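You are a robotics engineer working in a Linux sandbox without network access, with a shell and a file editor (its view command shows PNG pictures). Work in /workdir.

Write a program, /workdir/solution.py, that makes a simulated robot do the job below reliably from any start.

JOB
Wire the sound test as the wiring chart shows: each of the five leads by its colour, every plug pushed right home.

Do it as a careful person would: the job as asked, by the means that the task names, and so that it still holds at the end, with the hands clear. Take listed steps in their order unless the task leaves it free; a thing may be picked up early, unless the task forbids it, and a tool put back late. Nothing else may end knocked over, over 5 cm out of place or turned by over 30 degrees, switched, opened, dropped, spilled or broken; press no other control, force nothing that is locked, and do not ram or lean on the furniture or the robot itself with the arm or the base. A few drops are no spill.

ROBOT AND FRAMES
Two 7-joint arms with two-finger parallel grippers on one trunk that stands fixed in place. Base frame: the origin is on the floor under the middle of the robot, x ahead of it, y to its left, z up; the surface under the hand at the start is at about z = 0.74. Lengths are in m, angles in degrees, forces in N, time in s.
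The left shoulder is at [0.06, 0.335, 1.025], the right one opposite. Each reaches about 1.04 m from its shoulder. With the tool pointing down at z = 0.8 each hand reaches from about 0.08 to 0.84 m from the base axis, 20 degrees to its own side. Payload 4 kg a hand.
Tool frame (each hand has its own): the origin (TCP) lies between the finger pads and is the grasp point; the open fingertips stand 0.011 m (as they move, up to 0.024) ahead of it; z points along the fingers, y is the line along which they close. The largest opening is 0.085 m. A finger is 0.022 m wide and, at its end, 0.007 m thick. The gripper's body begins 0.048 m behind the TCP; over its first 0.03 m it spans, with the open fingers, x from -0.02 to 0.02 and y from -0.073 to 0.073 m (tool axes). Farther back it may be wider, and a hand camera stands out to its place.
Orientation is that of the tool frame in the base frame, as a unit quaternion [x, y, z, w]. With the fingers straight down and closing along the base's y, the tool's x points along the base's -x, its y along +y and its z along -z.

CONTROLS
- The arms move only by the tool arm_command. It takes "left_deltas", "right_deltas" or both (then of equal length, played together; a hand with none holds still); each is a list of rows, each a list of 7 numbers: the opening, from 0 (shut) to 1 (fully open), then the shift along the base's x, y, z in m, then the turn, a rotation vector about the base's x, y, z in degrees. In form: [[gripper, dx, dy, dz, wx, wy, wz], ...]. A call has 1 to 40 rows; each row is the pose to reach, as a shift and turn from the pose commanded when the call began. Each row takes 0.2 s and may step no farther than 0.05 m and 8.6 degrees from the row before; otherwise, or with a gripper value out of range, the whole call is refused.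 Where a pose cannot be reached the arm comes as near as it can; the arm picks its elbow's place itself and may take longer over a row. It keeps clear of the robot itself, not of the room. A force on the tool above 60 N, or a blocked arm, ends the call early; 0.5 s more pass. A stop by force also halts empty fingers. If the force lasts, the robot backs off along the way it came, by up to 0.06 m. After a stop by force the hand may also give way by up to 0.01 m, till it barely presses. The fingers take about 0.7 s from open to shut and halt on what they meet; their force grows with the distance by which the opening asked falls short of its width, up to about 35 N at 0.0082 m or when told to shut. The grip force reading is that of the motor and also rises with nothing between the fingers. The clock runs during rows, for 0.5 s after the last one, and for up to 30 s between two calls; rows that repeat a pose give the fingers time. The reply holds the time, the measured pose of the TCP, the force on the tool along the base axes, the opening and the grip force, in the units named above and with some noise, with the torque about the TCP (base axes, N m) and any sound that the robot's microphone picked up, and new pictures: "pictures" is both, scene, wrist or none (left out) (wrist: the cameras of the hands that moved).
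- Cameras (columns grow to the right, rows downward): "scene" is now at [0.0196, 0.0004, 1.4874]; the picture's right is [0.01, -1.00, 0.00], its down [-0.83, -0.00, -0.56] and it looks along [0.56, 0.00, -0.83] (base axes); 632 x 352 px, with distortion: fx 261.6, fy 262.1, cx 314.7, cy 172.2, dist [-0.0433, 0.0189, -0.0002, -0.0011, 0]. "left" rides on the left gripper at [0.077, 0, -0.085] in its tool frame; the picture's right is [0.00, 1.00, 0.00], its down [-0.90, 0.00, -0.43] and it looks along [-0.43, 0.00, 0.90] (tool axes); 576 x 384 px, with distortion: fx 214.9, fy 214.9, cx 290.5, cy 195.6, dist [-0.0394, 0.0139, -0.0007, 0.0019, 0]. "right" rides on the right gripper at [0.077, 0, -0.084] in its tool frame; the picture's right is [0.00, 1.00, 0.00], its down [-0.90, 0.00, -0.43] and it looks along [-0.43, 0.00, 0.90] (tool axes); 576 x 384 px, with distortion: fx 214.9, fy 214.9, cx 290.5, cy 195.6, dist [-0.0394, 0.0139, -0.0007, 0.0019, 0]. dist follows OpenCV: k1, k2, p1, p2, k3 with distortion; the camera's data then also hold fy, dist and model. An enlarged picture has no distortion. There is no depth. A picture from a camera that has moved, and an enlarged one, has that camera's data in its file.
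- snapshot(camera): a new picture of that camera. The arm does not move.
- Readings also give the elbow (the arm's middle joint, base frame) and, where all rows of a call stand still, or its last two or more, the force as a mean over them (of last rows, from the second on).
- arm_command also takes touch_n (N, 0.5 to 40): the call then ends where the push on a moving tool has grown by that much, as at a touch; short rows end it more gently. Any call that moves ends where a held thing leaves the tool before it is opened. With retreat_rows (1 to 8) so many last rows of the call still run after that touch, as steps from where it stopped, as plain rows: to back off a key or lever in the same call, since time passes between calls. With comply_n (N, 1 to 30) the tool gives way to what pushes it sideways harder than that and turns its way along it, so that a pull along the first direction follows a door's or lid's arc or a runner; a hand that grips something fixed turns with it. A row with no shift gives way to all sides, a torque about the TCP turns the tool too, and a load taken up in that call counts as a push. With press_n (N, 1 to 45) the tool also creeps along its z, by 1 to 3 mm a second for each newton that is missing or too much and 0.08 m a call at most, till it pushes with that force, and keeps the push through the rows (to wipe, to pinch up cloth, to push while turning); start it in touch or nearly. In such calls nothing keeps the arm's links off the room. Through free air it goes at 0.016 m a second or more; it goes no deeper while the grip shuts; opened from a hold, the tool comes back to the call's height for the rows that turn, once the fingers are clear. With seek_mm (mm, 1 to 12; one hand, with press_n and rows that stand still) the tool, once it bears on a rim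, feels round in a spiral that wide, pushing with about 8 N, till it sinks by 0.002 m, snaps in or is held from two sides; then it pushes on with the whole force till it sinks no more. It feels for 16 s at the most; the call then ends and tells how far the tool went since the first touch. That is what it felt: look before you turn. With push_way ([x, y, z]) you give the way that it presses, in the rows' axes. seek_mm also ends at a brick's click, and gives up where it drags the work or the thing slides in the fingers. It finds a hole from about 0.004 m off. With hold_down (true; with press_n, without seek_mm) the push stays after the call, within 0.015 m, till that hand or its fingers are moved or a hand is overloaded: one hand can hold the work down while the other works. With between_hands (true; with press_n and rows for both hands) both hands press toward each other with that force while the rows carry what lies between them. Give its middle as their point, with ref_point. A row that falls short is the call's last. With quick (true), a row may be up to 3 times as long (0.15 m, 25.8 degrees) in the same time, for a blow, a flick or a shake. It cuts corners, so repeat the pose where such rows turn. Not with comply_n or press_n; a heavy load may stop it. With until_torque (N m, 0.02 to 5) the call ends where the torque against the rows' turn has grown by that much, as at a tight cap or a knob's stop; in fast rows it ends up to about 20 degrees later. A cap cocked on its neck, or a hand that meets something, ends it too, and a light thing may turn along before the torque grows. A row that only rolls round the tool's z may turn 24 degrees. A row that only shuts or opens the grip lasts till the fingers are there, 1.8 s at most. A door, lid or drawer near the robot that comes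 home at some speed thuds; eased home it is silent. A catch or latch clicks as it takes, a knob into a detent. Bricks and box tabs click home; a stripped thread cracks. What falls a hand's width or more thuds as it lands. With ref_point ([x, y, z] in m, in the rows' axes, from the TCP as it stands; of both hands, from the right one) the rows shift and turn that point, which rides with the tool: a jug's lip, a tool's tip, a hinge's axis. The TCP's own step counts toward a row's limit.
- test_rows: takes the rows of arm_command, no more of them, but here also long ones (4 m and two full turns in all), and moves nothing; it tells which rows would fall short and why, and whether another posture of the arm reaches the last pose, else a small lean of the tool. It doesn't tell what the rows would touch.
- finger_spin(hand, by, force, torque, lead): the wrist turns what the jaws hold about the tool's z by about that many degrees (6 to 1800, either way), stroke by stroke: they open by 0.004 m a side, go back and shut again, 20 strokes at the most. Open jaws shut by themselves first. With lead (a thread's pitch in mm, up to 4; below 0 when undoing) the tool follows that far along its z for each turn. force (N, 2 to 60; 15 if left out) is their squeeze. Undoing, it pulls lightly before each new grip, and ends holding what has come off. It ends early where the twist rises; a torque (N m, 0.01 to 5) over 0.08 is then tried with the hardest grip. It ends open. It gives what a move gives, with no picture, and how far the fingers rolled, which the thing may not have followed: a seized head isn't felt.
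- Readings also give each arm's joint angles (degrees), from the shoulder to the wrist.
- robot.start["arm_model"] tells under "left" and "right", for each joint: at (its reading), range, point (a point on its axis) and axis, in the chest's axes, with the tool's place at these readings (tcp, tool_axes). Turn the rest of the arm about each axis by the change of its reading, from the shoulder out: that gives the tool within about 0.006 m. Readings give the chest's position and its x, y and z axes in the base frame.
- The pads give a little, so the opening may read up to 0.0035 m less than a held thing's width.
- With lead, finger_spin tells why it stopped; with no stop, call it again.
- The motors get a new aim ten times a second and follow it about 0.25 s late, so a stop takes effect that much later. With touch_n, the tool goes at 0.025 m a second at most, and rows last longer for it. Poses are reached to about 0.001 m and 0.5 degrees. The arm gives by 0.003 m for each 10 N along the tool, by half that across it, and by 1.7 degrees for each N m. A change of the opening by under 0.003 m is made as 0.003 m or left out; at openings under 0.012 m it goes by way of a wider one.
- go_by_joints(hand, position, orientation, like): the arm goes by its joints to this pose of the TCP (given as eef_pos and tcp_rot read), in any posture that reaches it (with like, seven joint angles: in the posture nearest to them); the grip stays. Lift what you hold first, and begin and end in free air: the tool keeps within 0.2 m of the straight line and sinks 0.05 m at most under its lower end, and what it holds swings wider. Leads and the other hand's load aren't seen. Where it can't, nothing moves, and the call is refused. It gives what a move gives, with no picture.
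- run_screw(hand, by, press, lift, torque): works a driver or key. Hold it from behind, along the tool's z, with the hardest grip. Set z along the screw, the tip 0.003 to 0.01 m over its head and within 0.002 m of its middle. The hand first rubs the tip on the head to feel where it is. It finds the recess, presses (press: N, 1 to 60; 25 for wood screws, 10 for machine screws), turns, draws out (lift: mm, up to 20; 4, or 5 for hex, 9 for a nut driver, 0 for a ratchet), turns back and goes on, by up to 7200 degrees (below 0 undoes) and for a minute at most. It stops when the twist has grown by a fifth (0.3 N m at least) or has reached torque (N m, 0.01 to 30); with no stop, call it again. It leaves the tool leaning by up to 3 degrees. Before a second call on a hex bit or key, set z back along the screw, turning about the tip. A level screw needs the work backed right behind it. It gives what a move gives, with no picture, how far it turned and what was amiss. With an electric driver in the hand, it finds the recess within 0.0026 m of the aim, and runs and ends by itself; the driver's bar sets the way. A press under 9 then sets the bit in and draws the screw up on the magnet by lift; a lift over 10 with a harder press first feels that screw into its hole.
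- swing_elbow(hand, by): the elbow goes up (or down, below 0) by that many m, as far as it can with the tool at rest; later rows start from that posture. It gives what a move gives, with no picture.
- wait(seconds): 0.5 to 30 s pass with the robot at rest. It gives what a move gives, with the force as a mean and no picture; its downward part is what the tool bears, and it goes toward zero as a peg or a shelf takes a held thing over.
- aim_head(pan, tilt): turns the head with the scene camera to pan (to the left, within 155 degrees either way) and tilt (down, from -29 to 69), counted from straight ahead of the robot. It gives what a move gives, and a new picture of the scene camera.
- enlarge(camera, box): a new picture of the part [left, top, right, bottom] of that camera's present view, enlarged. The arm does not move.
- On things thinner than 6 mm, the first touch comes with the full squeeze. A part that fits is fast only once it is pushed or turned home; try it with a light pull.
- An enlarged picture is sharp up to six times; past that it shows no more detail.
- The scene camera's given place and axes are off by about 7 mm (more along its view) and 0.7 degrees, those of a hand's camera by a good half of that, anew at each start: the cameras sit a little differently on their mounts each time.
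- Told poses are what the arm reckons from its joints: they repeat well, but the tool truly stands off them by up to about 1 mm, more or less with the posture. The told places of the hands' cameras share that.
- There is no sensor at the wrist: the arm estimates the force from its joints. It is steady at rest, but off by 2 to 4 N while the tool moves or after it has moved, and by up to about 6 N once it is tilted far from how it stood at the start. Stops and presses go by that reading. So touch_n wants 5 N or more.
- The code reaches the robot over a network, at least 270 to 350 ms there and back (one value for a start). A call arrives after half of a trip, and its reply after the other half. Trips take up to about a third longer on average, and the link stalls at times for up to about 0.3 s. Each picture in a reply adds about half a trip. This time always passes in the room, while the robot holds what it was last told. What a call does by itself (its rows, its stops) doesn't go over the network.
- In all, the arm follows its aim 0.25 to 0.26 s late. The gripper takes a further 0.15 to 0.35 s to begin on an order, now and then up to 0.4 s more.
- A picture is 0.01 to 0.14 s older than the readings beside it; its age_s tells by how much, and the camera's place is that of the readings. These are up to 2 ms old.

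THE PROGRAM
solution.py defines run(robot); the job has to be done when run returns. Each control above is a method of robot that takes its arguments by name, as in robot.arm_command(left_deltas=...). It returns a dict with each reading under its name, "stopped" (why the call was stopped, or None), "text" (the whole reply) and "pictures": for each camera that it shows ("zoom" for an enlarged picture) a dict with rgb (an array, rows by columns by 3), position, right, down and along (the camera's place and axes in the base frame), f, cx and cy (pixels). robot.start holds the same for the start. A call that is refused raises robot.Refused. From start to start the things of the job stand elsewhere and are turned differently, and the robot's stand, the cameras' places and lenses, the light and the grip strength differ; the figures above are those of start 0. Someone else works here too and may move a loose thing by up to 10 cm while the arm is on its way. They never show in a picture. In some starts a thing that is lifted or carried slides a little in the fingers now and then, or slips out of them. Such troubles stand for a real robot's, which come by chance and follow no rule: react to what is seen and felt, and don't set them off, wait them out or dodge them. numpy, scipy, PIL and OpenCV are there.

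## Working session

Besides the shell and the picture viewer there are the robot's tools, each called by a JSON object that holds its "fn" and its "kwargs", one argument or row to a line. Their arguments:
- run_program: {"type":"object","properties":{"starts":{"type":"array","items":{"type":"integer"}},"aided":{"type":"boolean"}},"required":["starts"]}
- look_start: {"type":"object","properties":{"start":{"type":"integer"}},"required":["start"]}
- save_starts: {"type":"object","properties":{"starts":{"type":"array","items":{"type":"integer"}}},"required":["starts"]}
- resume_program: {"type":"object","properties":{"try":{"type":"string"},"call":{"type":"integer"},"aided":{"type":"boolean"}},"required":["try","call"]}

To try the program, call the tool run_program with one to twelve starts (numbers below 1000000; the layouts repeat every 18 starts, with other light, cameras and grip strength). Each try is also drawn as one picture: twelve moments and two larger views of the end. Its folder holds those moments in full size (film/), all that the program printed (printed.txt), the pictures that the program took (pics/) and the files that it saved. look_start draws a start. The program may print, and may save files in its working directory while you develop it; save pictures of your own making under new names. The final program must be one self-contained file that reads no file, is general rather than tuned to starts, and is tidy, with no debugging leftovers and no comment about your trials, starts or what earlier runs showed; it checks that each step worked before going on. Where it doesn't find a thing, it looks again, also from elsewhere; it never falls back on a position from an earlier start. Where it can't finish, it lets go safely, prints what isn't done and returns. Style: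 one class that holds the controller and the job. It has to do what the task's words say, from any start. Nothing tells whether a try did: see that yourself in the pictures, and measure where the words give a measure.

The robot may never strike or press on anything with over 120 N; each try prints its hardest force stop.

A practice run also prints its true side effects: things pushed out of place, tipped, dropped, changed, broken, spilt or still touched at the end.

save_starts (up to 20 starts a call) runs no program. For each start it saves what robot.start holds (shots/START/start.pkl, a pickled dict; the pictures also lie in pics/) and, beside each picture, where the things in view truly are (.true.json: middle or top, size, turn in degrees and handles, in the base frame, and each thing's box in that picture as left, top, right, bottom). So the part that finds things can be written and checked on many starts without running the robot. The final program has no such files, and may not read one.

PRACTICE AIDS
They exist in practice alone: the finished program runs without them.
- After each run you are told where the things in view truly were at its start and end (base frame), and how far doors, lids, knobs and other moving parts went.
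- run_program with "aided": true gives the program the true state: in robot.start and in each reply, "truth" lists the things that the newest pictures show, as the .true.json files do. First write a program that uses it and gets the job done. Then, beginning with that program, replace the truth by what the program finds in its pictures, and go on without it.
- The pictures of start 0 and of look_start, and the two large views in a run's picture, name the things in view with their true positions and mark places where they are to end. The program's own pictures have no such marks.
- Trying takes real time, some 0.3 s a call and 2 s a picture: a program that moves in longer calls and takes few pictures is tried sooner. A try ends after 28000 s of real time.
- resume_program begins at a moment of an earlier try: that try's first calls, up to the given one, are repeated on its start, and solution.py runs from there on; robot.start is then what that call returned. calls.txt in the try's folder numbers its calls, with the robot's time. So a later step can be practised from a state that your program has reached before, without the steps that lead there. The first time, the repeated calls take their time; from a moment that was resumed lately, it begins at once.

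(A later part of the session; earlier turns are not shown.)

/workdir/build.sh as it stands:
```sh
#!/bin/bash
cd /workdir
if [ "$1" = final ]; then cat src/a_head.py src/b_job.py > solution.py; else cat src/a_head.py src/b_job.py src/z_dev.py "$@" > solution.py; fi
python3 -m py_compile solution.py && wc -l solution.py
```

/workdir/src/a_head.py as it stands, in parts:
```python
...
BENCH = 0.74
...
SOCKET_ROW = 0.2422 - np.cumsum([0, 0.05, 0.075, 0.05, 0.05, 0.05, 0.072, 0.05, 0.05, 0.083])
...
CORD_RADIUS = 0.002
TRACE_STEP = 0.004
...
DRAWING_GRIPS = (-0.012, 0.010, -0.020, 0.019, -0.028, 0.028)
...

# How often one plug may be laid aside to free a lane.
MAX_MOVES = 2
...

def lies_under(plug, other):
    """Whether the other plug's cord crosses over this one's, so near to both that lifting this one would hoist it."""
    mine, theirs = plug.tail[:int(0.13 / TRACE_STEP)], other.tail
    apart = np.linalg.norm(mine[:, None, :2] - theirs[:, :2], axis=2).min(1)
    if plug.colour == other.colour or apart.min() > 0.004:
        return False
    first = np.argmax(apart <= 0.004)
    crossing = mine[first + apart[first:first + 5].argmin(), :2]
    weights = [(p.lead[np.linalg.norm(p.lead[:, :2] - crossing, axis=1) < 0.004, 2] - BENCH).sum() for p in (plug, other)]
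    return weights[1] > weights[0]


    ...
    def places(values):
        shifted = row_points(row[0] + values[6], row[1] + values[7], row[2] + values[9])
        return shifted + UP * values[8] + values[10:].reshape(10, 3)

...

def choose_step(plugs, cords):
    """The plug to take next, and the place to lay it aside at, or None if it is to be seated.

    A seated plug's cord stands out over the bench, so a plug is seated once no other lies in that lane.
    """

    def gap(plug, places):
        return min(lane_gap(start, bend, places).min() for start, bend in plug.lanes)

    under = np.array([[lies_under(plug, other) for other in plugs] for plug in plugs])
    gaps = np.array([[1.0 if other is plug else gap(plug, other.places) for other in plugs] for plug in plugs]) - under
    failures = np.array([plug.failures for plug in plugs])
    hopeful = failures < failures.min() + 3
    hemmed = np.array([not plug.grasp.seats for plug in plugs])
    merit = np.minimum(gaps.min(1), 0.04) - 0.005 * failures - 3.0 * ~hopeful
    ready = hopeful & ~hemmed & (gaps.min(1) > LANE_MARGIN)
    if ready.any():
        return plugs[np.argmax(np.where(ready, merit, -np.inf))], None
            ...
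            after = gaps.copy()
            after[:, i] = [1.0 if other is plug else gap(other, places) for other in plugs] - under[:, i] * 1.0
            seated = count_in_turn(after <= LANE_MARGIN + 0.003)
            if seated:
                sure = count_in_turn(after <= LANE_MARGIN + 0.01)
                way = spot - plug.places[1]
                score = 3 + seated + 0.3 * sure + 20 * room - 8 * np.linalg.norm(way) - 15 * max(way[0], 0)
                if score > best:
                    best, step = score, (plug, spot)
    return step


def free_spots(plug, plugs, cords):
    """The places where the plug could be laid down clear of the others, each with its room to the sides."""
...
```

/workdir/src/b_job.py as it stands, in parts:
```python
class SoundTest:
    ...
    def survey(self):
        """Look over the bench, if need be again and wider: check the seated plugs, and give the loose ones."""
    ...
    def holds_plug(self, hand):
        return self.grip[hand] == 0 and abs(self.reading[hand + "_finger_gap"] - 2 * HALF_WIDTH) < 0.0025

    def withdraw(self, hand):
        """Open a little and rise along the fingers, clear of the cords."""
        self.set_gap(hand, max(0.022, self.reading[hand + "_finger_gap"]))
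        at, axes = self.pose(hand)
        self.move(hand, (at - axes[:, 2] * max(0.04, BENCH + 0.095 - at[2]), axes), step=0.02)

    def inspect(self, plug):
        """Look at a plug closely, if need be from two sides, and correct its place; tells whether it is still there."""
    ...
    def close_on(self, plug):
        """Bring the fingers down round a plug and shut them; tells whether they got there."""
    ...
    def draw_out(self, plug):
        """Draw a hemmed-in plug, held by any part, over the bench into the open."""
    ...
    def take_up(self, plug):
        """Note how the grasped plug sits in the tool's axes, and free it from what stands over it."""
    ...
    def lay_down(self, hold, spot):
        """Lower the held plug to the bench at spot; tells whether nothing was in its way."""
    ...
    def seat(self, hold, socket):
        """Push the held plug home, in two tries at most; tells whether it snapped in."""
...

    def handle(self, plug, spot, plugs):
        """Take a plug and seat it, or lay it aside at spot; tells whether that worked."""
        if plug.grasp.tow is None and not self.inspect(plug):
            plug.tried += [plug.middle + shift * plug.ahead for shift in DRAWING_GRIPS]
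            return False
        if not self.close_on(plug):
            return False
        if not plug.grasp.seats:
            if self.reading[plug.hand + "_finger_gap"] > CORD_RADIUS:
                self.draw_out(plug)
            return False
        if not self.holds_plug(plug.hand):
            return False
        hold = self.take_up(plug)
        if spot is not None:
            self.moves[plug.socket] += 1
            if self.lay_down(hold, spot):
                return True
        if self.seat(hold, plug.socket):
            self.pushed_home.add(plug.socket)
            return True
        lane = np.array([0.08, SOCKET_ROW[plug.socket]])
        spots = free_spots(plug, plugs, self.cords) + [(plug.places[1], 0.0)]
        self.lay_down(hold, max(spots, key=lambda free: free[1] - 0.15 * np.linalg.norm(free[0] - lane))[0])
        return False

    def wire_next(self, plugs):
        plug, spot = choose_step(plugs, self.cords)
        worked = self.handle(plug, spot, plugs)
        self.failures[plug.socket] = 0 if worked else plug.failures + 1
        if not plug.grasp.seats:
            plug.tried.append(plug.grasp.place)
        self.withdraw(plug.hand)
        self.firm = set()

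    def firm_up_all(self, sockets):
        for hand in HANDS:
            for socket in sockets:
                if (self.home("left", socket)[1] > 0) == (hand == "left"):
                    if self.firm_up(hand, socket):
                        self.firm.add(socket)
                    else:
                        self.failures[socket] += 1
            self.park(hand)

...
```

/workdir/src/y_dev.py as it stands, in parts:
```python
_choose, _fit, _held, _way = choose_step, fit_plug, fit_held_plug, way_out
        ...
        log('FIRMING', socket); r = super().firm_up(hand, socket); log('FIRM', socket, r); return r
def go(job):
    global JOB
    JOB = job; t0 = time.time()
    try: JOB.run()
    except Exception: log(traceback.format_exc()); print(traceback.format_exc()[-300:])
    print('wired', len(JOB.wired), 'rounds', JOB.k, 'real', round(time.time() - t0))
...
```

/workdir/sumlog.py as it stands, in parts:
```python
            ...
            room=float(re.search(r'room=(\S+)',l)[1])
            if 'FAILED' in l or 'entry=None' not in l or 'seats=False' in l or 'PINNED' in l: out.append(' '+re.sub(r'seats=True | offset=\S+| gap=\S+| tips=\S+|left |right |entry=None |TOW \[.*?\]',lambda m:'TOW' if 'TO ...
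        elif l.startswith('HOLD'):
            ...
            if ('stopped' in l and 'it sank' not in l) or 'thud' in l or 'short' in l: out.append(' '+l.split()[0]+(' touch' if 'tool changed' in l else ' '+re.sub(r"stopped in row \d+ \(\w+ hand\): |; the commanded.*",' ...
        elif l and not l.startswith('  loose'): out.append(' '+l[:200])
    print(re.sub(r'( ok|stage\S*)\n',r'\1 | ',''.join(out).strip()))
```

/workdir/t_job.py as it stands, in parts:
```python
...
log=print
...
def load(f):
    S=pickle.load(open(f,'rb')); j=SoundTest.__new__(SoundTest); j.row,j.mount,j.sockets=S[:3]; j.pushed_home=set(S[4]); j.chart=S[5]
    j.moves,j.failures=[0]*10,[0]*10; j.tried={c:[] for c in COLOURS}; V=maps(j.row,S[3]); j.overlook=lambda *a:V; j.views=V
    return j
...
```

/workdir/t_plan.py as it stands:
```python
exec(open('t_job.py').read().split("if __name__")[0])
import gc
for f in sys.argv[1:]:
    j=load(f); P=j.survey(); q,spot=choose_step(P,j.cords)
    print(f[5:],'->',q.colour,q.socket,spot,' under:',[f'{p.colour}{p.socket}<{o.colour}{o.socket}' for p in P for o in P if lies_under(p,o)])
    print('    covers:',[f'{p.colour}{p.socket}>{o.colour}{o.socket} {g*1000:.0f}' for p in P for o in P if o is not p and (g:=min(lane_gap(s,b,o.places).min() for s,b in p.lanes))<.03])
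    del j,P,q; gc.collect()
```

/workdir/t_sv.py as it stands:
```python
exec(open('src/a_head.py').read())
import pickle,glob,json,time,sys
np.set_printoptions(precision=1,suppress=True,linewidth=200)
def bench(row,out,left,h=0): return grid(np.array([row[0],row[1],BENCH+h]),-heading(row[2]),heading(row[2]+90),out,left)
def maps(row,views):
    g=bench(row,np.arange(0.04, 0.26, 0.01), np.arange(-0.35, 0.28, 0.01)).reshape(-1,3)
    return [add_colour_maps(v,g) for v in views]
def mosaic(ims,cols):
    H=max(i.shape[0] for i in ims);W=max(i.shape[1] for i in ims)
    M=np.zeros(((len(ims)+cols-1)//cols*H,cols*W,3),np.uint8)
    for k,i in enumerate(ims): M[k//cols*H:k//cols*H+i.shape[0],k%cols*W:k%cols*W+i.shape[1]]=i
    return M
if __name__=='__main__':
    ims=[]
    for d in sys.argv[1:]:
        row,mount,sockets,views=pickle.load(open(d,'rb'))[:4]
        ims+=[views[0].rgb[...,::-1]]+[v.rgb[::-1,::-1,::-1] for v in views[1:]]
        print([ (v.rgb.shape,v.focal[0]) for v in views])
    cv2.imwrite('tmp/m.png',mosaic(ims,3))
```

```bash
cd /workdir && sed -i "1s/.*/exec(open('t_job.py').read().split('\\\\nif __name__')[0])/" t_plan.py && python3 t_plan.py runs/023_start59/survey{1,2,11}.pkl runs/023_start41/survey{12,13,14,17,18}.pkl runs/022_start41/survey10.pkl runs/014_start23/survey11.pkl
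```

```text
023_start59/survey1.pkl -> red 3 None  under: ['yellow8<green7', 'green7<yellow4']
    covers: ['red0>black1 26', 'red0>black2 17', 'black1>black2 21', 'black2>red0 -5', 'yellow4>blue5 -15', 'yellow4>blue6 18', 'blue6>yellow4 12', 'green7>yellow4 19', 'green7>yellow8 14', 'green9>green7 -3']
023_start59/survey2.pkl -> blue 5 None  under: ['black2<red0', 'green7<yellow4']
    covers: ['red0>black1 26', 'red0>black2 16', 'black1>black2 15', 'black2>red0 2', 'yellow4>blue5 -15', 'yellow4>blue6 20', 'blue6>yellow4 12', 'green7>yellow4 19', 'green7>yellow8 14', 'green9>green7 -3']
023_start59/survey11.pkl -> red 0 None  under: ['black2<red0']
    covers: ['red0>black1 26', 'red0>black2 15', 'black1>black2 14', 'black2>red0 3']
023_start41/survey12.pkl -> green 7 None  under: ['black2<red0']
    covers: ['red0>black1 25', 'red0>black2 15', 'black1>black2 13', 'black2>red0 3', 'green9>green7 -44']
023_start41/survey13.pkl -> green 7 None  under: ['black2<red0']
    covers: ['red0>black1 24', 'red0>black2 15', 'black1>black2 10', 'black2>red0 -0', 'green9>green7 -44']
023_start41/survey14.pkl -> green 7 None  under: []
    covers: ['red0>black1 29', 'red0>black2 13', 'black1>black2 7', 'black2>red0 0', 'green9>green7 -44']
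023_start41/survey17.pkl -> green 7 None  under: ['black2<red0']
    covers: ['red0>black1 25', 'red0>black2 11', 'black1>black2 15', 'green9>green7 20']
023_start41/survey18.pkl -> green 7 None  under: []
    covers: ['red0>black2 11', 'black1>black2 10', 'green9>green7 20']
022_start41/survey10.pkl -> red 0 None  under: ['black2<red0']
    covers: ['red0>black1 25', 'red0>black2 15', 'black1>black2 13', 'black2>red0 3']
014_start23/survey11.pkl -> red 0 None  under: ['black2<red0']
    covers: ['red0>black1 25', 'red0>black2 17', 'black1>black2 13', 'black2>red0 2']
```

```bash
cd /workdir && cat > t_under.py <<'EOF'
exec(open('t_job.py').read().split('\nif __name__')[0])
import gc
def info(plug,other):
    mine, theirs = plug.tail[:int(0.13 / TRACE_STEP)], other.tail
    apart = np.linalg.norm(mine[:, None, :2] - theirs[:, :2], axis=2).min(1); first = np.argmax(apart <= 0.004); k=first + apart[first:first + 5].argmin()
    c=mine[k,:2]; w=[(p.lead[np.linalg.norm(p.lead[:, :2] - c, axis=1) < 0.004, 2] - BENCH).sum() for p in (plug, other)]
    return f'{plug.colour}{plug.socket}<{other.colour}{other.socket} at {k*4}/{np.linalg.norm(theirs[:,:2]-c,axis=1).argmin()*4} w {w[0]:.2f}/{w[1]:.2f}'
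for f in sys.argv[1:]:
    j=load(f); P=j.survey()
    print(f[5:],[info(p,o) for p in P for o in P if lies_under(p,o)],flush=True)
    del j,P; gc.collect()
EOF
export OMP_NUM_THREADS=1 OPENBLAS_NUM_THREADS=1; (python3 t_under.py runs/023_start59/survey{1,2,4,5,11}.pkl runs/022_start41/survey10.pkl runs/014_start23/survey11.pkl runs/012_start1/survey{1,2}.pkl runs/023_start5{4,5,6}/survey1.pkl > tmp/u1.txt 2>&1 & python3 t_under.py runs/023_start{57,58,60,61,62,45,48}/survey1.pkl runs/022_start{46,47,49,50,51,52}/survey1.pkl runs/019_start53/survey1.pkl > tmp/u2.txt 2>&1; wait); cat tmp/u1.txt tmp/u2.txt | cut -c1-200
```

```text
023_start59/survey1.pkl ['yellow8<green7 at 112/60 w 0.00/0.06', 'green7<yellow4 at 124/148 w 0.01/0.14']
023_start59/survey2.pkl ['black2<red0 at 112/100 w 0.01/0.03', 'green7<yellow4 at 124/148 w 0.00/0.16']
023_start59/survey4.pkl ['black2<red0 at 112/100 w 0.01/0.03', 'yellow8<green7 at 112/60 w 0.01/0.05', 'green7<yellow4 at 124/148 w 0.01/0.15']
023_start59/survey5.pkl ['black2<red0 at 112/100 w 0.01/0.02', 'yellow8<green7 at 88/40 w 0.00/0.20', 'yellow8<green9 at 84/40 w 0.00/0.24']
023_start59/survey11.pkl ['black2<red0 at 112/100 w 0.02/0.03']
022_start41/survey10.pkl ['black2<red0 at 112/96 w 0.02/0.03']
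014_start23/survey11.pkl ['black2<red0 at 108/96 w 0.04/0.07']
012_start1/survey1.pkl ['green7<yellow8 at 36/40 w 0.00/0.24']
012_start1/survey2.pkl ['green7<yellow8 at 44/44 w 0.00/0.22']
023_start54/survey1.pkl []
023_start55/survey1.pkl ['green7<yellow8 at 92/100 w 0.00/0.13']
023_start56/survey1.pkl ['yellow4<blue6 at 124/112 w 0.00/0.03']
023_start57/survey1.pkl []
023_start58/survey1.pkl []
023_start60/survey1.pkl ['blue6<yellow4 at 116/100 w 0.00/0.09']
023_start61/survey1.pkl ['green7<yellow8 at 124/80 w 0.00/0.02']
023_start62/survey1.pkl ['blue6<yellow4 at 116/104 w 0.00/0.08']
023_start45/survey1.pkl []
023_start48/survey1.pkl []
022_start46/survey1.pkl []
022_start47/survey1.pkl ['black1<red0 at 88/144 w 0.03/0.03', 'black2<red0 at 44/68 w 0.00/0.03', 'black2<red3 at 120/108 w 0.00/0.11', 'blue6<yellow4 at 112/108 w 0.00/0.06']
022_start49/survey1.pkl []
022_start50/survey1.pkl []
022_start51/survey1.pkl []
022_start52/survey1.pkl []
019_start53/survey1.pkl []
```

```bash
cd /workdir && python3 - <<'EOF'
a=open('src/a_head.py').read(); b=open('src/b_job.py').read(); d=open('src/y_dev.py').read()
def sub(s,x,y):
    assert s.count(x)==1,(s.count(x),x); return s.replace(x,y)
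a=sub(a,'''def lies_under(plug, other):
    """Whether the other plug's cord crosses over this one's, so near to both that lifting this one would hoist it."""
    mine, theirs = plug.tail[:int(0.13 / TRACE_STEP)], other.tail''','''def lies_under(plug, other, reach):
    """Whether the other plug's cord crosses over this one's within reach of it, so that lifting it may hoist the other."""
    mine, theirs = plug.tail[:int(reach / TRACE_STEP)], other.tail''')
a=sub(a,'''def choose_step(plugs, cords):''','''def choose_step(plugs, cords, reach=FAR_CROSSING):''')
a=sub(a,'''so a plug is seated once no other lies in that lane.
''','''so a plug is seated once no other lies in that lane. A plug
    whose cord lies under another's waits for that one; if this leaves no way on, only near crossings are minded.
''')
a=sub(a,'lies_under(plug, other) for other','lies_under(plug, other, reach) for other')
a=sub(a,'''                    best, step = score, (plug, spot)
    return step
''','''                    best, step = score, (plug, spot)
    return step if best or reach == NEAR_CROSSING else choose_step(plugs, cords, NEAR_CROSSING)
''')
a=sub(a,'''# How often one plug may''','''# Lifting a plug hoists a cord that crosses its own this near to it, and may stir one that crosses this far (m).
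NEAR_CROSSING, FAR_CROSSING = 0.07, 0.13

# How often one plug may''')
old=b[b.index('    def handle(self'):b.index('    def firm_up_all')]
new='''    def handle(self, plug, spot, plugs):
        """Take a plug and seat it, or lay it aside at spot; gives None if that worked, else what happened instead."""
        if plug.grasp.tow is None and not self.inspect(plug):
            plug.tried += [plug.middle + shift * plug.ahead for shift in DRAWING_GRIPS]
            return "could not be made out from close by"
        if not self.close_on(plug):
            return "could not be reached"
        if not plug.grasp.seats and self.reading[plug.hand + "_finger_gap"] > CORD_RADIUS:
            self.draw_out(plug)
            return "had to be drawn into the open first"
        if not self.holds_plug(plug.hand):
            return "was missed by the fingers"
        hold = self.take_up(plug)
        if spot is not None:
            self.moves[plug.socket] += 1
            if self.lay_down(hold, spot):
                return None
        if self.seat(hold, plug.socket):
            self.pushed_home.add(plug.socket)
            return None
        if not self.holds_plug(plug.hand):
            return "slipped out of the fingers"
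        lane = np.array([0.08, SOCKET_ROW[plug.socket]])
        spots = free_spots(plug, plugs, self.cords) + [(plug.places[1], 0.0)]
        self.lay_down(hold, max(spots, key=lambda free: free[1] - 0.15 * np.linalg.norm(free[0] - lane))[0])
        return "could not be seated with this hold and was laid down"

    def wire_next(self, plugs):
        plug, spot = choose_step(plugs, self.cords)
        setback = self.handle(plug, spot, plugs)
        self.failures[plug.socket] = plug.failures + 1 if setback else 0
        if setback:
            print(f"A {plug.colour} plug {setback}; looking again.")
        if not plug.grasp.seats:
            plug.tried.append(plug.grasp.place)
        self.withdraw(plug.hand)
        self.firm = set()

'''
b=sub(b,old,new)
d=sub(d,'''def choose_step(plugs, cords):
    p, spot = _choose(plugs, cords)
''','''def choose_step(plugs, cords, *a):
    if a: log('DEADLOCK'); return _choose(plugs, cords, *a)
    p, spot = _choose(plugs, cords)
''')
d=d.replace("def go(job):","def print(*a, **k):\n    import builtins\n    if not k and a[0].startswith('A '): log(*a)\n    else: builtins.print(*a, **k)\ndef go(job):")
open('src/a_head.py','w').write(a); open('src/b_job.py','w').write(b); open('src/y_dev.py','w').write(d)
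EOF
sed -i 's/lies_under(p,o)/lies_under(p,o,.13)/' t_plan.py t_under.py; sed -i "s/elif l and not l.startswith('  loose')/elif l and not l.startswith(('  loose','A '))/" sumlog.py
python3 t_plan.py runs/023_start59/survey11.pkl runs/022_start41/survey10.pkl runs/014_start23/survey11.pkl; ./build.sh src/y_dev.py
```

```text
023_start59/survey11.pkl -> red 0 [0.1 0.2]  under: ['black2<red0']
    covers: ['red0>black1 26', 'red0>black2 15', 'black1>black2 14', 'black2>red0 3']
022_start41/survey10.pkl -> red 0 [0.1 0.2]  under: ['black2<red0']
    covers: ['red0>black1 25', 'red0>black2 15', 'black1>black2 13', 'black2>red0 3']
014_start23/survey11.pkl -> red 0 [0.1 0.2]  under: ['black2<red0']
    covers: ['red0>black1 25', 'red0>black2 17', 'black1>black2 13', 'black2>red0 2']
1368 solution.py
```

{"fn": "run_program", "kwargs": {
  "starts": [131,149,167,185,203,221,129,147,137,123,124,125],
  "aided": true
}}

```text
start 131: the program ran to its end; ended at 1098 s after 534 calls; force stops 0; side effects: none; picture: runs/026_start131/film.png
truly, at the start (base frame, m): red lead middle [0.431, 0.212, 0.744]; red plug middle [0.553, 0.192, 0.747], turned -109.0 degrees; red plug middle [0.54, 0.142, 0.747], turned -109.0 degrees; black lead middle [0.442, 0.298, 0.744]; black plug middle [0.56, 0.351, 0.747], turned -76.0 degrees; black plug middle [0.564, 0.298, 0.747], turned -80.0 degrees; yellow lead middle [0.435, -0.123, 0.745]; yellow plug middle [0.536, -0.048, 0.747], turned -62.0 degrees; yellow plug middle [0.558, -0.098, 0.747], turned -68.0 degrees; blue lead middle [0.419, 0.052, 0.743]; blue plug middle [0.544, 0.049, 0.747], turned -104.0 degrees; blue plug middle [0.532, -0.003, 0.747], turned -104.0 degrees; green lead middle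 [0.387, -0.15, 0.744]; green plug middle [0.508, -0.183, 0.747], turned -111.0 degrees; green plug middle [0.483, -0.228, 0.747], turned -121.0 degrees; pressure peg middle [0.438, -0.4, 0.769], turned -90.0 degrees
truly, at the end (base frame, m): red lead middle [0.506, 0.222, 0.758]; red plug middle [0.61, 0.32, 0.78], turned -90.0 degrees; red plug middle [0.61, 0.145, 0.78], turned -90.0 degrees; black lead middle [0.536, 0.263, 0.765]; black plug middle [0.61, 0.27, 0.78], turned -148.0 degrees; black plug middle [0.61, 0.195, 0.78], turned -90.0 degrees; yellow lead middle [0.5, -0.017, 0.762]; yellow plug middle [0.609, 0.095, 0.78], turned -90.0 degrees; yellow plug middle [0.609, -0.127, 0.78], turned -90.0 degrees; blue lead middle [0.489, 0.019, 0.758]; blue plug middle [0.609, 0.045, 0.78], turned -90.0 degrees; blue plug middle [0.609, -0.027, 0.78], turned -90.0 degrees; green lead middle [0.491, -0.146, 0.76]; green plug middle [0.609, -0.077, 0.78], turned -90.0 degrees; green plug middle [0.609, -0.21, 0.78], turned -90.0 degrees; pressure peg middle [0.484, -0.4, 0.769], turned -90.0 degrees
wired 10 rounds 30 real 1930

start 149: the program ran to its end; ended at 679 s after 321 calls; force stops 0; side effects: none; picture: runs/026_start149/film.png
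truly, at the start (base frame, m): red lead middle [0.431, 0.212, 0.744]; red plug middle [0.553, 0.192, 0.747], turned -109.0 degrees; red plug middle [0.54, 0.142, 0.747], turned -109.0 degrees; black lead middle [0.442, 0.298, 0.744]; black plug middle [0.56, 0.351, 0.747], turned -76.0 degrees; black plug middle [0.564, 0.298, 0.747], turned -80.0 degrees; yellow lead middle [0.435, -0.123, 0.745]; yellow plug middle [0.536, -0.048, 0.747], turned -62.0 degrees; yellow plug middle [0.558, -0.098, 0.747], turned -68.0 degrees; blue lead middle [0.419, 0.052, 0.743]; blue plug middle [0.544, 0.049, 0.747], turned -104.0 degrees; blue plug middle [0.532, -0.003, 0.747], turned -104.0 degrees; green lead middle [0.387, -0.15, 0.744]; green plug middle [0.508, -0.183, 0.747], turned -111.0 degrees; green plug middle [0.483, -0.228, 0.747], turned -121.0 degrees; pressure peg middle [0.438, -0.4, 0.769], turned -90.0 degrees
truly, at the end (base frame, m): red lead middle [0.502, 0.214, 0.762]; red plug middle [0.61, 0.32, 0.78], turned -90.0 degrees; red plug middle [0.61, 0.145, 0.78], turned -90.0 degrees; black lead middle [0.495, 0.235, 0.765]; black plug middle [0.61, 0.27, 0.78], turned -90.0 degrees; black plug middle [0.61, 0.195, 0.78], turned -90.0 degrees; yellow lead middle [0.501, -0.017, 0.762]; yellow plug middle [0.609, 0.095, 0.78], turned -90.0 degrees; yellow plug middle [0.609, -0.127, 0.78], turned -90.0 degrees; blue lead middle [0.489, 0.019, 0.759]; blue plug middle [0.609, 0.045, 0.78], turned -90.0 degrees; blue plug middle [0.609, -0.027, 0.78], turned -90.0 degrees; green lead middle [0.503, -0.137, 0.762]; green plug middle [0.609, -0.21, 0.78], turned -90.0 degrees; green plug middle [0.609, -0.077, 0.78], turned -90.0 degrees; pressure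 peg middle [0.484, -0.4, 0.769], turned -90.0 degrees
wired 10 rounds 18 real 1049

start 167: the program ran to its end; ended at 575 s after 274 calls; force stops 0; side effects: none; picture: runs/026_start167/film.png
truly, at the start (base frame, m): red lead middle [0.431, 0.211, 0.744]; red plug middle [0.553, 0.192, 0.747], turned -109.0 degrees; red plug middle [0.54, 0.142, 0.747], turned -109.0 degrees; black lead middle [0.442, 0.298, 0.744]; black plug middle [0.561, 0.351, 0.747], turned -76.0 degrees; black plug middle [0.564, 0.298, 0.747], turned -80.0 degrees; yellow lead middle [0.435, -0.123, 0.745]; yellow plug middle [0.536, -0.048, 0.747], turned -62.0 degrees; yellow plug middle [0.558, -0.098, 0.747], turned -68.0 degrees; blue lead middle [0.419, 0.052, 0.743]; blue plug middle [0.544, 0.049, 0.747], turned -104.0 degrees; blue plug middle [0.532, -0.004, 0.747], turned -104.0 degrees; green lead middle [0.387, -0.15, 0.744]; green plug middle [0.508, -0.184, 0.747], turned -111.0 degrees; green plug middle [0.483, -0.228, 0.747], turned -121.0 degrees; pressure peg middle [0.438, -0.4, 0.769], turned -90.0 degrees
truly, at the end (base frame, m): red lead middle [0.494, 0.232, 0.762]; red plug middle [0.61, 0.32, 0.78], turned -90.0 degrees; red plug middle [0.61, 0.145, 0.78], turned -90.0 degrees; black lead middle [0.489, 0.228, 0.759]; black plug middle [0.61, 0.27, 0.78], turned -90.0 degrees; black plug middle [0.61, 0.195, 0.78], turned -90.0 degrees; yellow lead middle [0.5, -0.017, 0.762]; yellow plug middle [0.609, 0.095, 0.78], turned -90.0 degrees; yellow plug middle [0.609, -0.127, 0.78], turned -90.0 degrees; blue lead middle [0.489, 0.018, 0.759]; blue plug middle [0.609, 0.045, 0.78], turned -90.0 degrees; blue plug middle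 [0.609, -0.027, 0.78], turned -90.0 degrees; green lead middle [0.491, -0.139, 0.76]; green plug middle [0.609, -0.077, 0.78], turned -90.0 degrees; green plug middle [0.609, -0.21, 0.78], turned -90.0 degrees; pressure peg middle [0.484, -0.4, 0.769], turned -90.0 degrees
wired 10 rounds 14 real 892

start 185: the program ran to its end; ended at 593 s after 296 calls; force stops 0; side effects: none; picture: runs/026_start185/film.png
truly, at the start (base frame, m): red lead middle [0.431, 0.211, 0.744]; red plug middle [0.553, 0.192, 0.747], turned -109.0 degrees; red plug middle [0.54, 0.142, 0.747], turned -109.0 degrees; black lead middle [0.442, 0.298, 0.744]; black plug middle [0.561, 0.351, 0.747], turned -76.0 degrees; black plug middle [0.564, 0.298, 0.747], turned -80.0 degrees; yellow lead middle [0.435, -0.123, 0.745]; yellow plug middle [0.536, -0.048, 0.747], turned -62.0 degrees; yellow plug middle [0.558, -0.098, 0.747], turned -68.0 degrees; blue lead middle [0.419, 0.052, 0.743]; blue plug middle [0.544, 0.049, 0.747], turned -104.0 degrees; blue plug middle [0.532, -0.004, 0.747], turned -104.0 degrees; green lead middle [0.387, -0.15, 0.744]; green plug middle [0.508, -0.184, 0.747], turned -111.0 degrees; green plug middle [0.483, -0.228, 0.747], turned -121.0 degrees; pressure peg middle [0.438, -0.4, 0.769], turned -90.0 degrees
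truly, at the end (base frame, m): red lead middle [0.494, 0.232, 0.762]; red plug middle [0.61, 0.32, 0.78], turned -90.0 degrees; red plug middle [0.61, 0.145, 0.78], turned -90.0 degrees; black lead middle [0.489, 0.229, 0.759]; black plug middle [0.61, 0.27, 0.78], turned -90.0 degrees; black plug middle [0.61, 0.195, 0.78], turned -90.0 degrees; yellow lead middle [0.5, -0.017, 0.762]; yellow plug middle [0.609, 0.095, 0.78], turned -90.0 degrees; yellow plug middle [0.609, -0.127, 0.78], turned -90.0 degrees; blue lead middle [0.489, 0.019, 0.758]; blue plug middle [0.609, 0.045, 0.78], turned -90.0 degrees; blue plug middle [0.609, -0.027, 0.78], turned -90.0 degrees; green lead middle [0.491, -0.14, 0.76]; green plug middle [0.609, -0.077, 0.78], turned -90.0 degrees; green plug middle [0.609, -0.21, 0.78], turned -90.0 degrees; pressure peg middle [0.484, -0.4, 0.769], turned -90.0 degrees
wired 10 rounds 16 real 939

start 203: the program ran to its end; ended at 614 s after 296 calls; force stops 0; side effects: none; picture: runs/026_start203/film.png
truly, at the start (base frame, m): red lead middle [0.431, 0.211, 0.744]; red plug middle [0.553, 0.192, 0.747], turned -109.0 degrees; red plug middle [0.54, 0.142, 0.747], turned -109.0 degrees; black lead middle [0.442, 0.298, 0.744]; black plug middle [0.561, 0.351, 0.747], turned -76.0 degrees; black plug middle [0.564, 0.298, 0.747], turned -80.0 degrees; yellow lead middle [0.435, -0.123, 0.745]; yellow plug middle [0.536, -0.048, 0.747], turned -62.0 degrees; yellow plug middle [0.558, -0.098, 0.747], turned -68.0 degrees; blue lead middle [0.419, 0.052, 0.743]; blue plug middle [0.544, 0.049, 0.747], turned -104.0 degrees; blue plug middle [0.532, -0.004, 0.747], turned -104.0 degrees; green lead middle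 [0.387, -0.15, 0.744]; green plug middle [0.508, -0.184, 0.747], turned -111.0 degrees; green plug middle [0.483, -0.228, 0.747], turned -121.0 degrees; pressure peg middle [0.438, -0.4, 0.769], turned -90.0 degrees
truly, at the end (base frame, m): red lead middle [0.494, 0.232, 0.762]; red plug middle [0.61, 0.32, 0.78], turned -90.0 degrees; red plug middle [0.61, 0.145, 0.78], turned -90.0 degrees; black lead middle [0.489, 0.228, 0.759]; black plug middle [0.61, 0.27, 0.78], turned -90.0 degrees; black plug middle [0.61, 0.195, 0.78], turned -90.0 degrees; yellow lead middle [0.5, -0.017, 0.762]; yellow plug middle [0.609, 0.095, 0.78], turned -90.0 degrees; yellow plug middle [0.609, -0.127, 0.78], turned -91.0 degrees; blue lead middle [0.489, 0.019, 0.758]; blue plug middle [0.609, 0.045, 0.78], turned -90.0 degrees; blue plug middle [0.609, -0.027, 0.78], turned -90.0 degrees; green lead middle [0.491, -0.14, 0.76]; green plug middle [0.609, -0.077, 0.78], turned -90.0 degrees; green plug middle [0.609, -0.21, 0.78], turned -90.0 degrees; pressure peg middle [0.484, -0.4, 0.769], turned -90.0 degrees
wired 10 rounds 16 real 976

start 221: the program ran to its end; ended at 631 s after 296 calls; force stops 0; side effects: none; picture: runs/026_start221/film.png
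truly, at the start (base frame, m): red lead middle [0.431, 0.212, 0.744]; red plug middle [0.553, 0.192, 0.747], turned -109.0 degrees; red plug middle [0.54, 0.142, 0.747], turned -109.0 degrees; black lead middle [0.442, 0.298, 0.744]; black plug middle [0.56, 0.351, 0.747], turned -76.0 degrees; black plug middle [0.564, 0.298, 0.747], turned -80.0 degrees; yellow lead middle [0.435, -0.123, 0.745]; yellow plug middle [0.536, -0.048, 0.747], turned -62.0 degrees; yellow plug middle [0.558, -0.098, 0.747], turned -68.0 degrees; blue lead middle [0.419, 0.052, 0.743]; blue plug middle [0.544, 0.049, 0.747], turned -104.0 degrees; blue plug middle [0.532, -0.003, 0.747], turned -104.0 degrees; green lead middle [0.387, -0.15, 0.744]; green plug middle [0.508, -0.183, 0.747], turned -111.0 degrees; green plug middle [0.483, -0.228, 0.747], turned -121.0 degrees; pressure peg middle [0.53, -0.4, 0.769], turned -90.0 degrees
truly, at the end (base frame, m): red lead middle [0.494, 0.232, 0.762]; red plug middle [0.61, 0.32, 0.78], turned -90.0 degrees; red plug middle [0.61, 0.145, 0.78], turned -90.0 degrees; black lead middle [0.489, 0.228, 0.759]; black plug middle [0.61, 0.27, 0.78], turned -90.0 degrees; black plug middle [0.61, 0.195, 0.78], turned -90.0 degrees; yellow lead middle [0.5, -0.017, 0.762]; yellow plug middle [0.609, 0.095, 0.78], turned -90.0 degrees; yellow plug middle [0.609, -0.127, 0.78], turned -90.0 degrees; blue lead middle [0.489, 0.019, 0.758]; blue plug middle [0.609, 0.045, 0.78], turned -90.0 degrees; blue plug middle [0.609, -0.026, 0.78], turned -91.0 degrees; green lead middle [0.491, -0.139, 0.76]; green plug middle [0.609, -0.077, 0.78], turned -90.0 degrees; green plug middle [0.609, -0.21, 0.78], turned -91.0 degrees; pressure peg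 middle [0.484, -0.4, 0.769], turned -90.0 degrees
wired 10 rounds 16 real 985

start 129: the program ran to its end; ended at 569 s after 262 calls; force stops 0; side effects: none; picture: runs/026_start129/film.png
truly, at the start (base frame, m): red lead middle [0.318, 0.09, 0.743]; red plug middle [0.437, 0.133, 0.747], turned -77.0 degrees; red plug middle [0.444, 0.08, 0.747], turned -86.0 degrees; black lead middle [0.33, 0.163, 0.744]; black plug middle [0.42, 0.253, 0.747], turned -57.0 degrees; black plug middle [0.447, 0.207, 0.747], turned -59.0 degrees; yellow lead middle [0.303, -0.11, 0.743]; yellow plug middle [0.428, -0.113, 0.747], turned -104.0 degrees; yellow plug middle [0.415, -0.166, 0.747], turned -104.0 degrees; blue lead middle [0.293, -0.001, 0.743]; blue plug middle [0.42, 0.008, 0.747], turned -95.0 degrees; blue plug middle [0.408, -0.044, 0.747], turned -103.0 degrees; green lead middle [0.354, -0.385, 0.743]; green plug middle [0.441, -0.295, 0.747], turned -57.0 degrees; green plug middle [0.471, -0.34, 0.747], turned -57.0 degrees; pressure peg middle [0.43, -0.5, 0.769], turned -90.0 degrees
truly, at the end (base frame, m): red lead middle [0.396, 0.127, 0.761]; red plug middle [0.51, 0.22, 0.78], turned -90.0 degrees; red plug middle [0.51, 0.045, 0.78], turned -90.0 degrees; black lead middle [0.405, 0.167, 0.763]; black plug middle [0.51, 0.17, 0.78], turned -90.0 degrees; black plug middle [0.51, 0.095, 0.78], turned -90.0 degrees; yellow lead middle [0.401, -0.117, 0.76]; yellow plug middle [0.509, -0.005, 0.78], turned -90.0 degrees; yellow plug middle [0.509, -0.227, 0.78], turned -90.0 degrees; blue lead middle [0.389, -0.08, 0.759]; blue plug middle [0.509, -0.055, 0.78], turned -90.0 degrees; blue plug middle [0.509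, -0.127, 0.78], turned -90.0 degrees; green lead middle [0.391, -0.242, 0.76]; green plug middle [0.509, -0.177, 0.78], turned -90.0 degrees; green plug middle [0.509, -0.31, 0.78], turned -90.0 degrees; pressure peg middle [0.384, -0.5, 0.769], turned -90.0 degrees
wired 10 rounds 13 real 911

start 147: the program ran to its end; ended at 568 s after 271 calls; force stops 0; side effects: none; picture: runs/026_start147/film.png
truly, at the start (base frame, m): red lead middle [0.318, 0.09, 0.743]; red plug middle [0.437, 0.133, 0.747], turned -77.0 degrees; red plug middle [0.444, 0.08, 0.747], turned -86.0 degrees; black lead middle [0.33, 0.163, 0.744]; black plug middle [0.42, 0.253, 0.747], turned -57.0 degrees; black plug middle [0.447, 0.207, 0.747], turned -59.0 degrees; yellow lead middle [0.303, -0.11, 0.743]; yellow plug middle [0.428, -0.113, 0.747], turned -104.0 degrees; yellow plug middle [0.415, -0.166, 0.747], turned -104.0 degrees; blue lead middle [0.293, -0.001, 0.743]; blue plug middle [0.42, 0.008, 0.747], turned -95.0 degrees; blue plug middle [0.408, -0.043, 0.747], turned -103.0 degrees; green lead middle [0.354, -0.385, 0.743]; green plug middle [0.441, -0.295, 0.747], turned -57.0 degrees; green plug middle [0.471, -0.34, 0.747], turned -57.0 degrees
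truly, at the end (base frame, m): red lead middle [0.396, 0.127, 0.761]; red plug middle [0.51, 0.22, 0.78], turned -90.0 degrees; red plug middle [0.51, 0.045, 0.78], turned -90.0 degrees; black lead middle [0.406, 0.168, 0.764]; black plug middle [0.51, 0.17, 0.78], turned -90.0 degrees; black plug middle [0.51, 0.095, 0.78], turned -90.0 degrees; yellow lead middle [0.401, -0.117, 0.76]; yellow plug middle [0.509, -0.005, 0.78], turned -90.0 degrees; yellow plug middle [0.509, -0.227, 0.78], turned -90.0 degrees; blue lead middle [0.389, -0.08, 0.759]; blue plug middle [0.509, -0.055, 0.78], turned -90.0 degrees; blue plug middle [0.509, -0.127, 0.78], turned -90.0 degrees; green lead middle [0.391, -0.241, 0.76]; green plug middle [0.509, -0.177, 0.78], turned -90.0 degrees; green plug middle [0.509, -0.31, 0.78], turned -90.0 degrees; pressure peg middle [0.384, -0.5, 0.769], turned -90.0 degrees
wired 10 rounds 14 real 896

start 137: the program ran to its end; ended at 559 s after 269 calls; force stops 0; side effects: none; picture: runs/026_start137/film.png
truly, at the start (base frame, m): red lead middle [0.461, 0.225, 0.744]; red plug middle [0.588, 0.21, 0.747], turned -110.0 degrees; red plug middle [0.568, 0.158, 0.747], turned -106.0 degrees; black lead middle [0.438, 0.231, 0.744]; black plug middle [0.523, 0.32, 0.747], turned -61.0 degrees; black plug middle [0.559, 0.278, 0.747], turned -56.0 degrees; yellow lead middle [0.473, -0.019, 0.745]; yellow plug middle [0.601, -0.035, 0.747], turned -106.0 degrees; yellow plug middle [0.575, -0.083, 0.747], turned -105.0 degrees; blue lead middle [0.481, 0.036, 0.743]; blue plug middle [0.589, 0.099, 0.747], turned -71.0 degrees; blue plug middle [0.606, 0.048, 0.747], turned -75.0 degrees; green lead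 middle [0.461, -0.17, 0.743]; green plug middle [0.587, -0.168, 0.747], turned -101.0 degrees; green plug middle [0.576, -0.221, 0.747], turned -101.0 degrees; pressure peg middle [0.488, -0.4, 0.769], turned -90.0 degrees
truly, at the end (base frame, m): red lead middle [0.544, 0.233, 0.76]; red plug middle [0.66, 0.32, 0.78], turned -90.0 degrees; red plug middle [0.66, 0.145, 0.78], turned -90.0 degrees; black lead middle [0.54, 0.216, 0.759]; black plug middle [0.66, 0.27, 0.78], turned -90.0 degrees; black plug middle [0.66, 0.195, 0.78], turned -90.0 degrees; yellow lead middle [0.551, -0.017, 0.762]; yellow plug middle [0.659, 0.095, 0.78], turned -90.0 degrees; yellow plug middle [0.659, -0.127, 0.78], turned -90.0 degrees; blue lead middle [0.54, 0.024, 0.759]; blue plug middle [0.659, 0.045, 0.78], turned -90.0 degrees; blue plug middle [0.659, -0.027, 0.78], turned -90.0 degrees; green lead middle [0.541, -0.141, 0.76]; green plug middle [0.659, -0.077, 0.78], turned -90.0 degrees; green plug middle [0.659, -0.21, 0.78], turned -90.0 degrees; pressure peg middle [0.534, -0.4, 0.769], turned -90.0 degrees
wired 10 rounds 13 real 961

start 123: the program ran to its end; ended at 561 s after 271 calls; force stops 0; side effects: none; picture: runs/026_start123/film.png
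truly, at the start (base frame, m): red lead middle [0.486, 0.135, 0.743]; red plug middle [0.603, 0.183, 0.747], turned -80.0 degrees; red plug middle [0.613, 0.13, 0.747], turned -80.0 degrees; black lead middle [0.439, 0.263, 0.743]; black plug middle [0.561, 0.297, 0.747], turned -87.0 degrees; black plug middle [0.564, 0.243, 0.747], turned -87.0 degrees; yellow lead middle [0.489, -0.156, 0.743]; yellow plug middle [0.607, -0.116, 0.747], turned -84.0 degrees; yellow plug middle [0.613, -0.169, 0.747], turned -84.0 degrees; blue lead middle [0.471, 0.002, 0.743]; blue plug middle [0.584, 0.056, 0.747], turned -77.0 degrees; blue plug middle [0.596, 0.004, 0.747], turned -77.0 degrees; green lead middle [0.418, -0.233, 0.743]; green plug middle [0.542, -0.213, 0.747], turned -93.0 degrees; green plug middle [0.539, -0.267, 0.747], turned -93.0 degrees; pressure peg middle [0.488, -0.45, 0.769], turned -90.0 degrees
truly, at the end (base frame, m): red lead middle [0.544, 0.18, 0.759]; red plug middle [0.66, 0.27, 0.78], turned -90.0 degrees; red plug middle [0.66, 0.095, 0.78], turned -90.0 degrees; black lead middle [0.538, 0.178, 0.76]; black plug middle [0.66, 0.22, 0.78], turned -90.0 degrees; black plug middle [0.66, 0.145, 0.78], turned -90.0 degrees; yellow lead middle [0.551, -0.07, 0.76]; yellow plug middle [0.659, 0.045, 0.78], turned -90.0 degrees; yellow plug middle [0.659, -0.177, 0.78], turned -90.0 degrees; blue lead middle [0.547, -0.061, 0.776]; blue plug middle [0.659, -0.005, 0.78], turned -90.0 degrees; blue plug middle [0.659, -0.077, 0.78], turned -90.0 degrees; green lead middle [0.541, -0.196, 0.76]; green plug middle [0.659, -0.127, 0.78], turned -90.0 degrees; green plug middle [0.659, -0.26, 0.78], turned -90.0 degrees; pressure peg middle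 [0.534, -0.45, 0.769], turned -90.0 degrees
wired 10 rounds 14 real 888

start 124: the program ran to its end; ended at 586 s after 274 calls; force stops 0; side effects: none; picture: runs/026_start124/film.png
truly, at the start (base frame, m): red lead middle [0.398, 0.081, 0.744]; red plug middle [0.518, 0.123, 0.747], turned -82.0 degrees; red plug middle [0.523, 0.069, 0.747], turned -85.0 degrees; black lead middle [0.364, 0.255, 0.743]; black plug middle [0.49, 0.265, 0.747], turned -98.0 degrees; black plug middle [0.483, 0.212, 0.747], turned -98.0 degrees; yellow lead middle [0.317, -0.1, 0.743]; yellow plug middle [0.441, -0.081, 0.747], turned -94.0 degrees; yellow plug middle [0.437, -0.135, 0.747], turned -94.0 degrees; blue lead middle [0.353, 0.018, 0.743]; blue plug middle [0.478, 0.026, 0.747], turned -98.0 degrees; blue plug middle [0.472, -0.026, 0.747], turned -100.0 degrees; green lead middle [0.391, -0.234, 0.743]; green plug middle [0.515, -0.254, 0.747], turned -112.0 degrees; green plug middle [0.495, -0.305, 0.747], turned -112.0 degrees; pressure peg middle [0.526, -0.45, 0.769], turned -90.0 degrees
truly, at the end (base frame, m): red lead middle [0.469, 0.135, 0.767]; red plug middle [0.56, 0.27, 0.78], turned -89.0 degrees; red plug middle [0.56, 0.095, 0.78], turned -90.0 degrees; black lead middle [0.441, 0.178, 0.756]; black plug middle [0.56, 0.22, 0.78], turned -90.0 degrees; black plug middle [0.56, 0.145, 0.78], turned -90.0 degrees; yellow lead middle [0.451, -0.066, 0.761]; yellow plug middle [0.559, 0.045, 0.78], turned -90.0 degrees; yellow plug middle [0.559, -0.177, 0.78], turned -90.0 degrees; blue lead middle [0.446, -0.013, 0.759]; blue plug middle [0.559, -0.005, 0.78], turned -90.0 degrees; blue plug middle [0.559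, -0.077, 0.78], turned -90.0 degrees; green lead middle [0.441, -0.192, 0.76]; green plug middle [0.559, -0.127, 0.78], turned -90.0 degrees; green plug middle [0.559, -0.26, 0.78], turned -90.0 degrees; pressure peg middle [0.434, -0.45, 0.769], turned -90.0 degrees
wired 10 rounds 14 real 980

start 125: the program ran to its end; ended at 590 s after 284 calls; force stops 0; side effects: none; picture: runs/026_start125/film.png
truly, at the start (base frame, m): red lead middle [0.359, 0.007, 0.744]; red plug middle [0.47, 0.055, 0.747], turned -81.0 degrees; red plug middle [0.49, 0.007, 0.747], turned -83.0 degrees; black lead middle [0.368, 0.121, 0.743]; black plug middle [0.486, 0.166, 0.747], turned -81.0 degrees; black plug middle [0.494, 0.113, 0.747], turned -81.0 degrees; yellow lead middle [0.364, -0.159, 0.743]; yellow plug middle [0.489, -0.162, 0.747], turned -103.0 degrees; yellow plug middle [0.476, -0.214, 0.747], turned -104.0 degrees; blue lead middle [0.349, -0.046, 0.744]; blue plug middle [0.473, -0.061, 0.747], turned -109.0 degrees; blue plug middle [0.456, -0.112, 0.747], turned -109.0 degrees; green lead middle [0.358, -0.341, 0.743]; green plug middle [0.462, -0.272, 0.747], turned -69.0 degrees; green plug middle [0.482, -0.322, 0.747], turned -69.0 degrees; pressure peg middle [0.434, -0.55, 0.769], turned -90.0 degrees
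truly, at the end (base frame, m): red lead middle [0.447, 0.065, 0.76]; red plug middle [0.56, 0.17, 0.78], turned -90.0 degrees; red plug middle [0.56, -0.005, 0.78], turned -90.0 degrees; black lead middle [0.438, 0.081, 0.76]; black plug middle [0.56, 0.12, 0.78], turned -90.0 degrees; black plug middle [0.56, 0.045, 0.78], turned -90.0 degrees; yellow lead middle [0.452, -0.166, 0.759]; yellow plug middle [0.559, -0.055, 0.78], turned -90.0 degrees; yellow plug middle [0.559, -0.277, 0.78], turned -90.0 degrees; blue lead middle [0.467, -0.083, 0.763]; blue plug middle [0.559, -0.105, 0.78], turned -90.0 degrees; blue plug middle [0.559, -0.177, 0.78], turned -90.0 degrees; green lead middle [0.441, -0.291, 0.759]; green plug middle [0.559, -0.227, 0.78], turned -90.0 degrees; green plug middle [0.559, -0.36, 0.78], turned -90.0 degrees; pressure peg middle [0.434, -0.55, 0.769], turned -90.0 degrees
wired 10 rounds 15 real 1018
```

```bash
cd /workdir; python3 sumlog.py runs/026_start{131,149} | sed 's/PICK //g; s/seats=False/DRAWGRIP/g' | cut -c1-330; grep -H "^A " runs/026_start{167,185,203,221,129,147,137,123,124,125}/log.txt | cut -c10-
```

```text
== runs/026_start131
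1:red3 ok | 2:blue5 ok | 3:yellow4 ok | 4:blue6 ok | 5:green9 JAM12.3 rock0F rock3F rock3T ok | 6:yellow8 ok | 7:green7 FIT 0.97 [-4.1 -2.9  1.4] ok shift=-6 yaw=-76 offset=2.0 entry=11.0 spare=38.7 room=-12.0 PINNED ok | 8:black2 stage[0.0650.235] | 9:black1 ok DEADLOCK
10:black2 stage[0.0650.275] | 11:red0 stage[0.0650.225] | 12:black2 ok | 13:red0 ok shift=-28 yaw=42 DRAWGRIP entry=8.0 spare=24.5 room=-11.1 PINNED
14:red0 ok shift=-28 yaw=15 DRAWGRIP entry=17.0 spare=5.4 room=-12.8 
15:red0 ok shift=-128 yaw=27 DRAWGRIP tips=1.5 spare=44.0 room=6.6 TOW  #238 gap 0.0053 J[1, 43, -38, 120, 67, 37, 64] ['the held thing left the tool
16:red0 ok shift=2 yaw=36 offset=0.0 tips=1.5 spare=12.1 room=41.0 PINNED HOLD True match 0.74 slid [-1.1  1.4  2.2] tilt -5.5 [ 2.6  1.4 17.8] true-est [ 0.1 -1.5 -0.8] yaw 0.0 tilt 85 JAM17.7 rock0F rock3F rock3F rock-8F rock-3F HOLD False match 0.83 slid [-0.9 -0.2  0.7] tilt 4.5 [ 3.2  1.2 16.9] true-est [ 0.7 -1.2 -0.7] yaw
17:red0 FIT 0.34 [-0.   3.3 -0.2] FIT 0.5 [-0.7  2.8  2.1] ok shift=27 yaw=48 DRAWGRIP tips=1.5 spare=41.0 room=-2.5  DRAW [-20.  35.   0.] gap 0.0041
18:red0 FIT 0.69 [-0.3  4.1  0.4] FIT 0.97 [-2.7  4.2  6.5] ok shift=18 yaw=60 DRAWGRIP tips=1.5 spare=41.0 room=41.0 PINNED DRAW [-39.  10.   0.] gap 0.0137
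19:red0 FIT 0.62 [-1.3  1.8 -0.4] ok shift=2 yaw=81 offset=-2.0 entry=-17.0 spare=41.0 room=-18.5  HOLD False match 0.93 slid [-2.6  1.3 -0.4] tilt -21.7 [ 3.7  1.3 18.5] true-est [ 0.3 -1.7 -2.6] yaw 1.0 tilt 69 NOSEAT
20:red0 FIT 0.47 [-0.3 -0.1  0.5] FIT 0.87 [-3.5  1.3  4.6] FAILED shift=-2 yaw=17 offset=0.0 tips=4.5 spare=41.0 room=16.7 
21:red0 FIT 0.48 [-0.7  1.9  0.5] FIT 0.9 [-3.3  1.   4.5] ok shift=-12 yaw=19 DRAWGRIP tips=1.8 spare=41.0 room=18.5  DRAW [-40.  -0.   0.] gap 0.0187 #344 gap 0.0852 J[-68, 59, -91, 90, 28, 79, 160] ['heard: thud']
22:red0 FIT 0.7 [-0.   3.4  0.4] FIT 0.97 [-2.9  3.5  6.8] FAILED shift=-2 yaw=46 offset=-0.0 entry=25.0 spare=41.0 room=-19.3 PINNED
23:red0 FIT 0.62 [-0.9  1.5 -0.2] FIT 0.61 [ 0.1  1.6 -0.4] FAILED shift=-2 yaw=24 offset=2.0 entry=17.0 spare=41.0 room=-17.2 PINNED
24:red0 FIT 0.48 [-2.9  0.1 -0.8] ok shift=-27 yaw=7 DRAWGRIP entry=19.0 spare=43.0 room=-17.0 PINNED
25:red0 FIT 0.68 [-2.2  1.8 -0.1] #405 touch FAILED shift=-6 yaw=11 offset=-0.0 entry=-19.0 spare=41.0 room=-18.8 PINNED #410 gap 0.0847 J[-67, 66, -100, 90, 36, 84, 152] ['heard: thud']
26:red0 FIT 0.67 [-1.7  1.3  1.5] FIT 0.98 [-3.2  1.5  6.4] FAILED shift=2 yaw=31 offset=-0.0 entry=21.0 spare=41.0 room=-19.3 
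27:red0 FIT 0.7 [-2.   1.2 -0.1] ok shift=27 yaw=19 DRAWGRIP tips=1.5 spare=11.5 room=-1.0  DRAW [20. 35.  0.] gap 0.0036
28:red0 HOLD True match 0.97 slid [-2.2  1.6  2.7] tilt -10.1 [-0.4  1.6 17.7] true-est [ 0.1 -1.9 -2.3] yaw 0.0 tilt 81 ok | firm 0.2 1.0 0.5 0.4 0.3 0.1 0.2 0.3 0.2 0.3
== runs/026_start149
1:red3 ok | 2:blue5 ok | 3:blue6 stage[0.08-0.075] | 4:yellow4 ok | 5:blue6 ok | 6:green9 #97 touch FAILED shift=2 yaw=-76 offset=-2.0 tips=4.8 spare=-0.5 room=41.0 
7:green7 ok shift=28 yaw=-50 DRAWGRIP tips=1.5 spare=4.7 room=41.0  DRAW [ 35. -20.   0.] gap 0.0032
8:green7 stage[0.08-0.345] | 9:yellow8 ok | 10:green7 ok | 11:green9 ok | 12:black2 stage[0.0650.235] | 13:black1 ok DEADLOCK
14:black2 stage[0.0650.275] DEADLOCK
15:red0 ok | 16:black2 ok | firm 0.2 0.1 0.2 0.1 0.2 0.2 0.3 0.1 0.3 0.2
start167/log.txt:A green plug could not be seated with this hold and was laid down; looking again.
start185/log.txt:A green plug had to be drawn into the open first; looking again.
start203/log.txt:A green plug had to be drawn into the open first; looking again.
start221/log.txt:A green plug had to be drawn into the open first; looking again.
start147/log.txt:A black plug slipped out of the fingers; looking again.
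start124/log.txt:A red plug had to be drawn into the open first; looking again.
```

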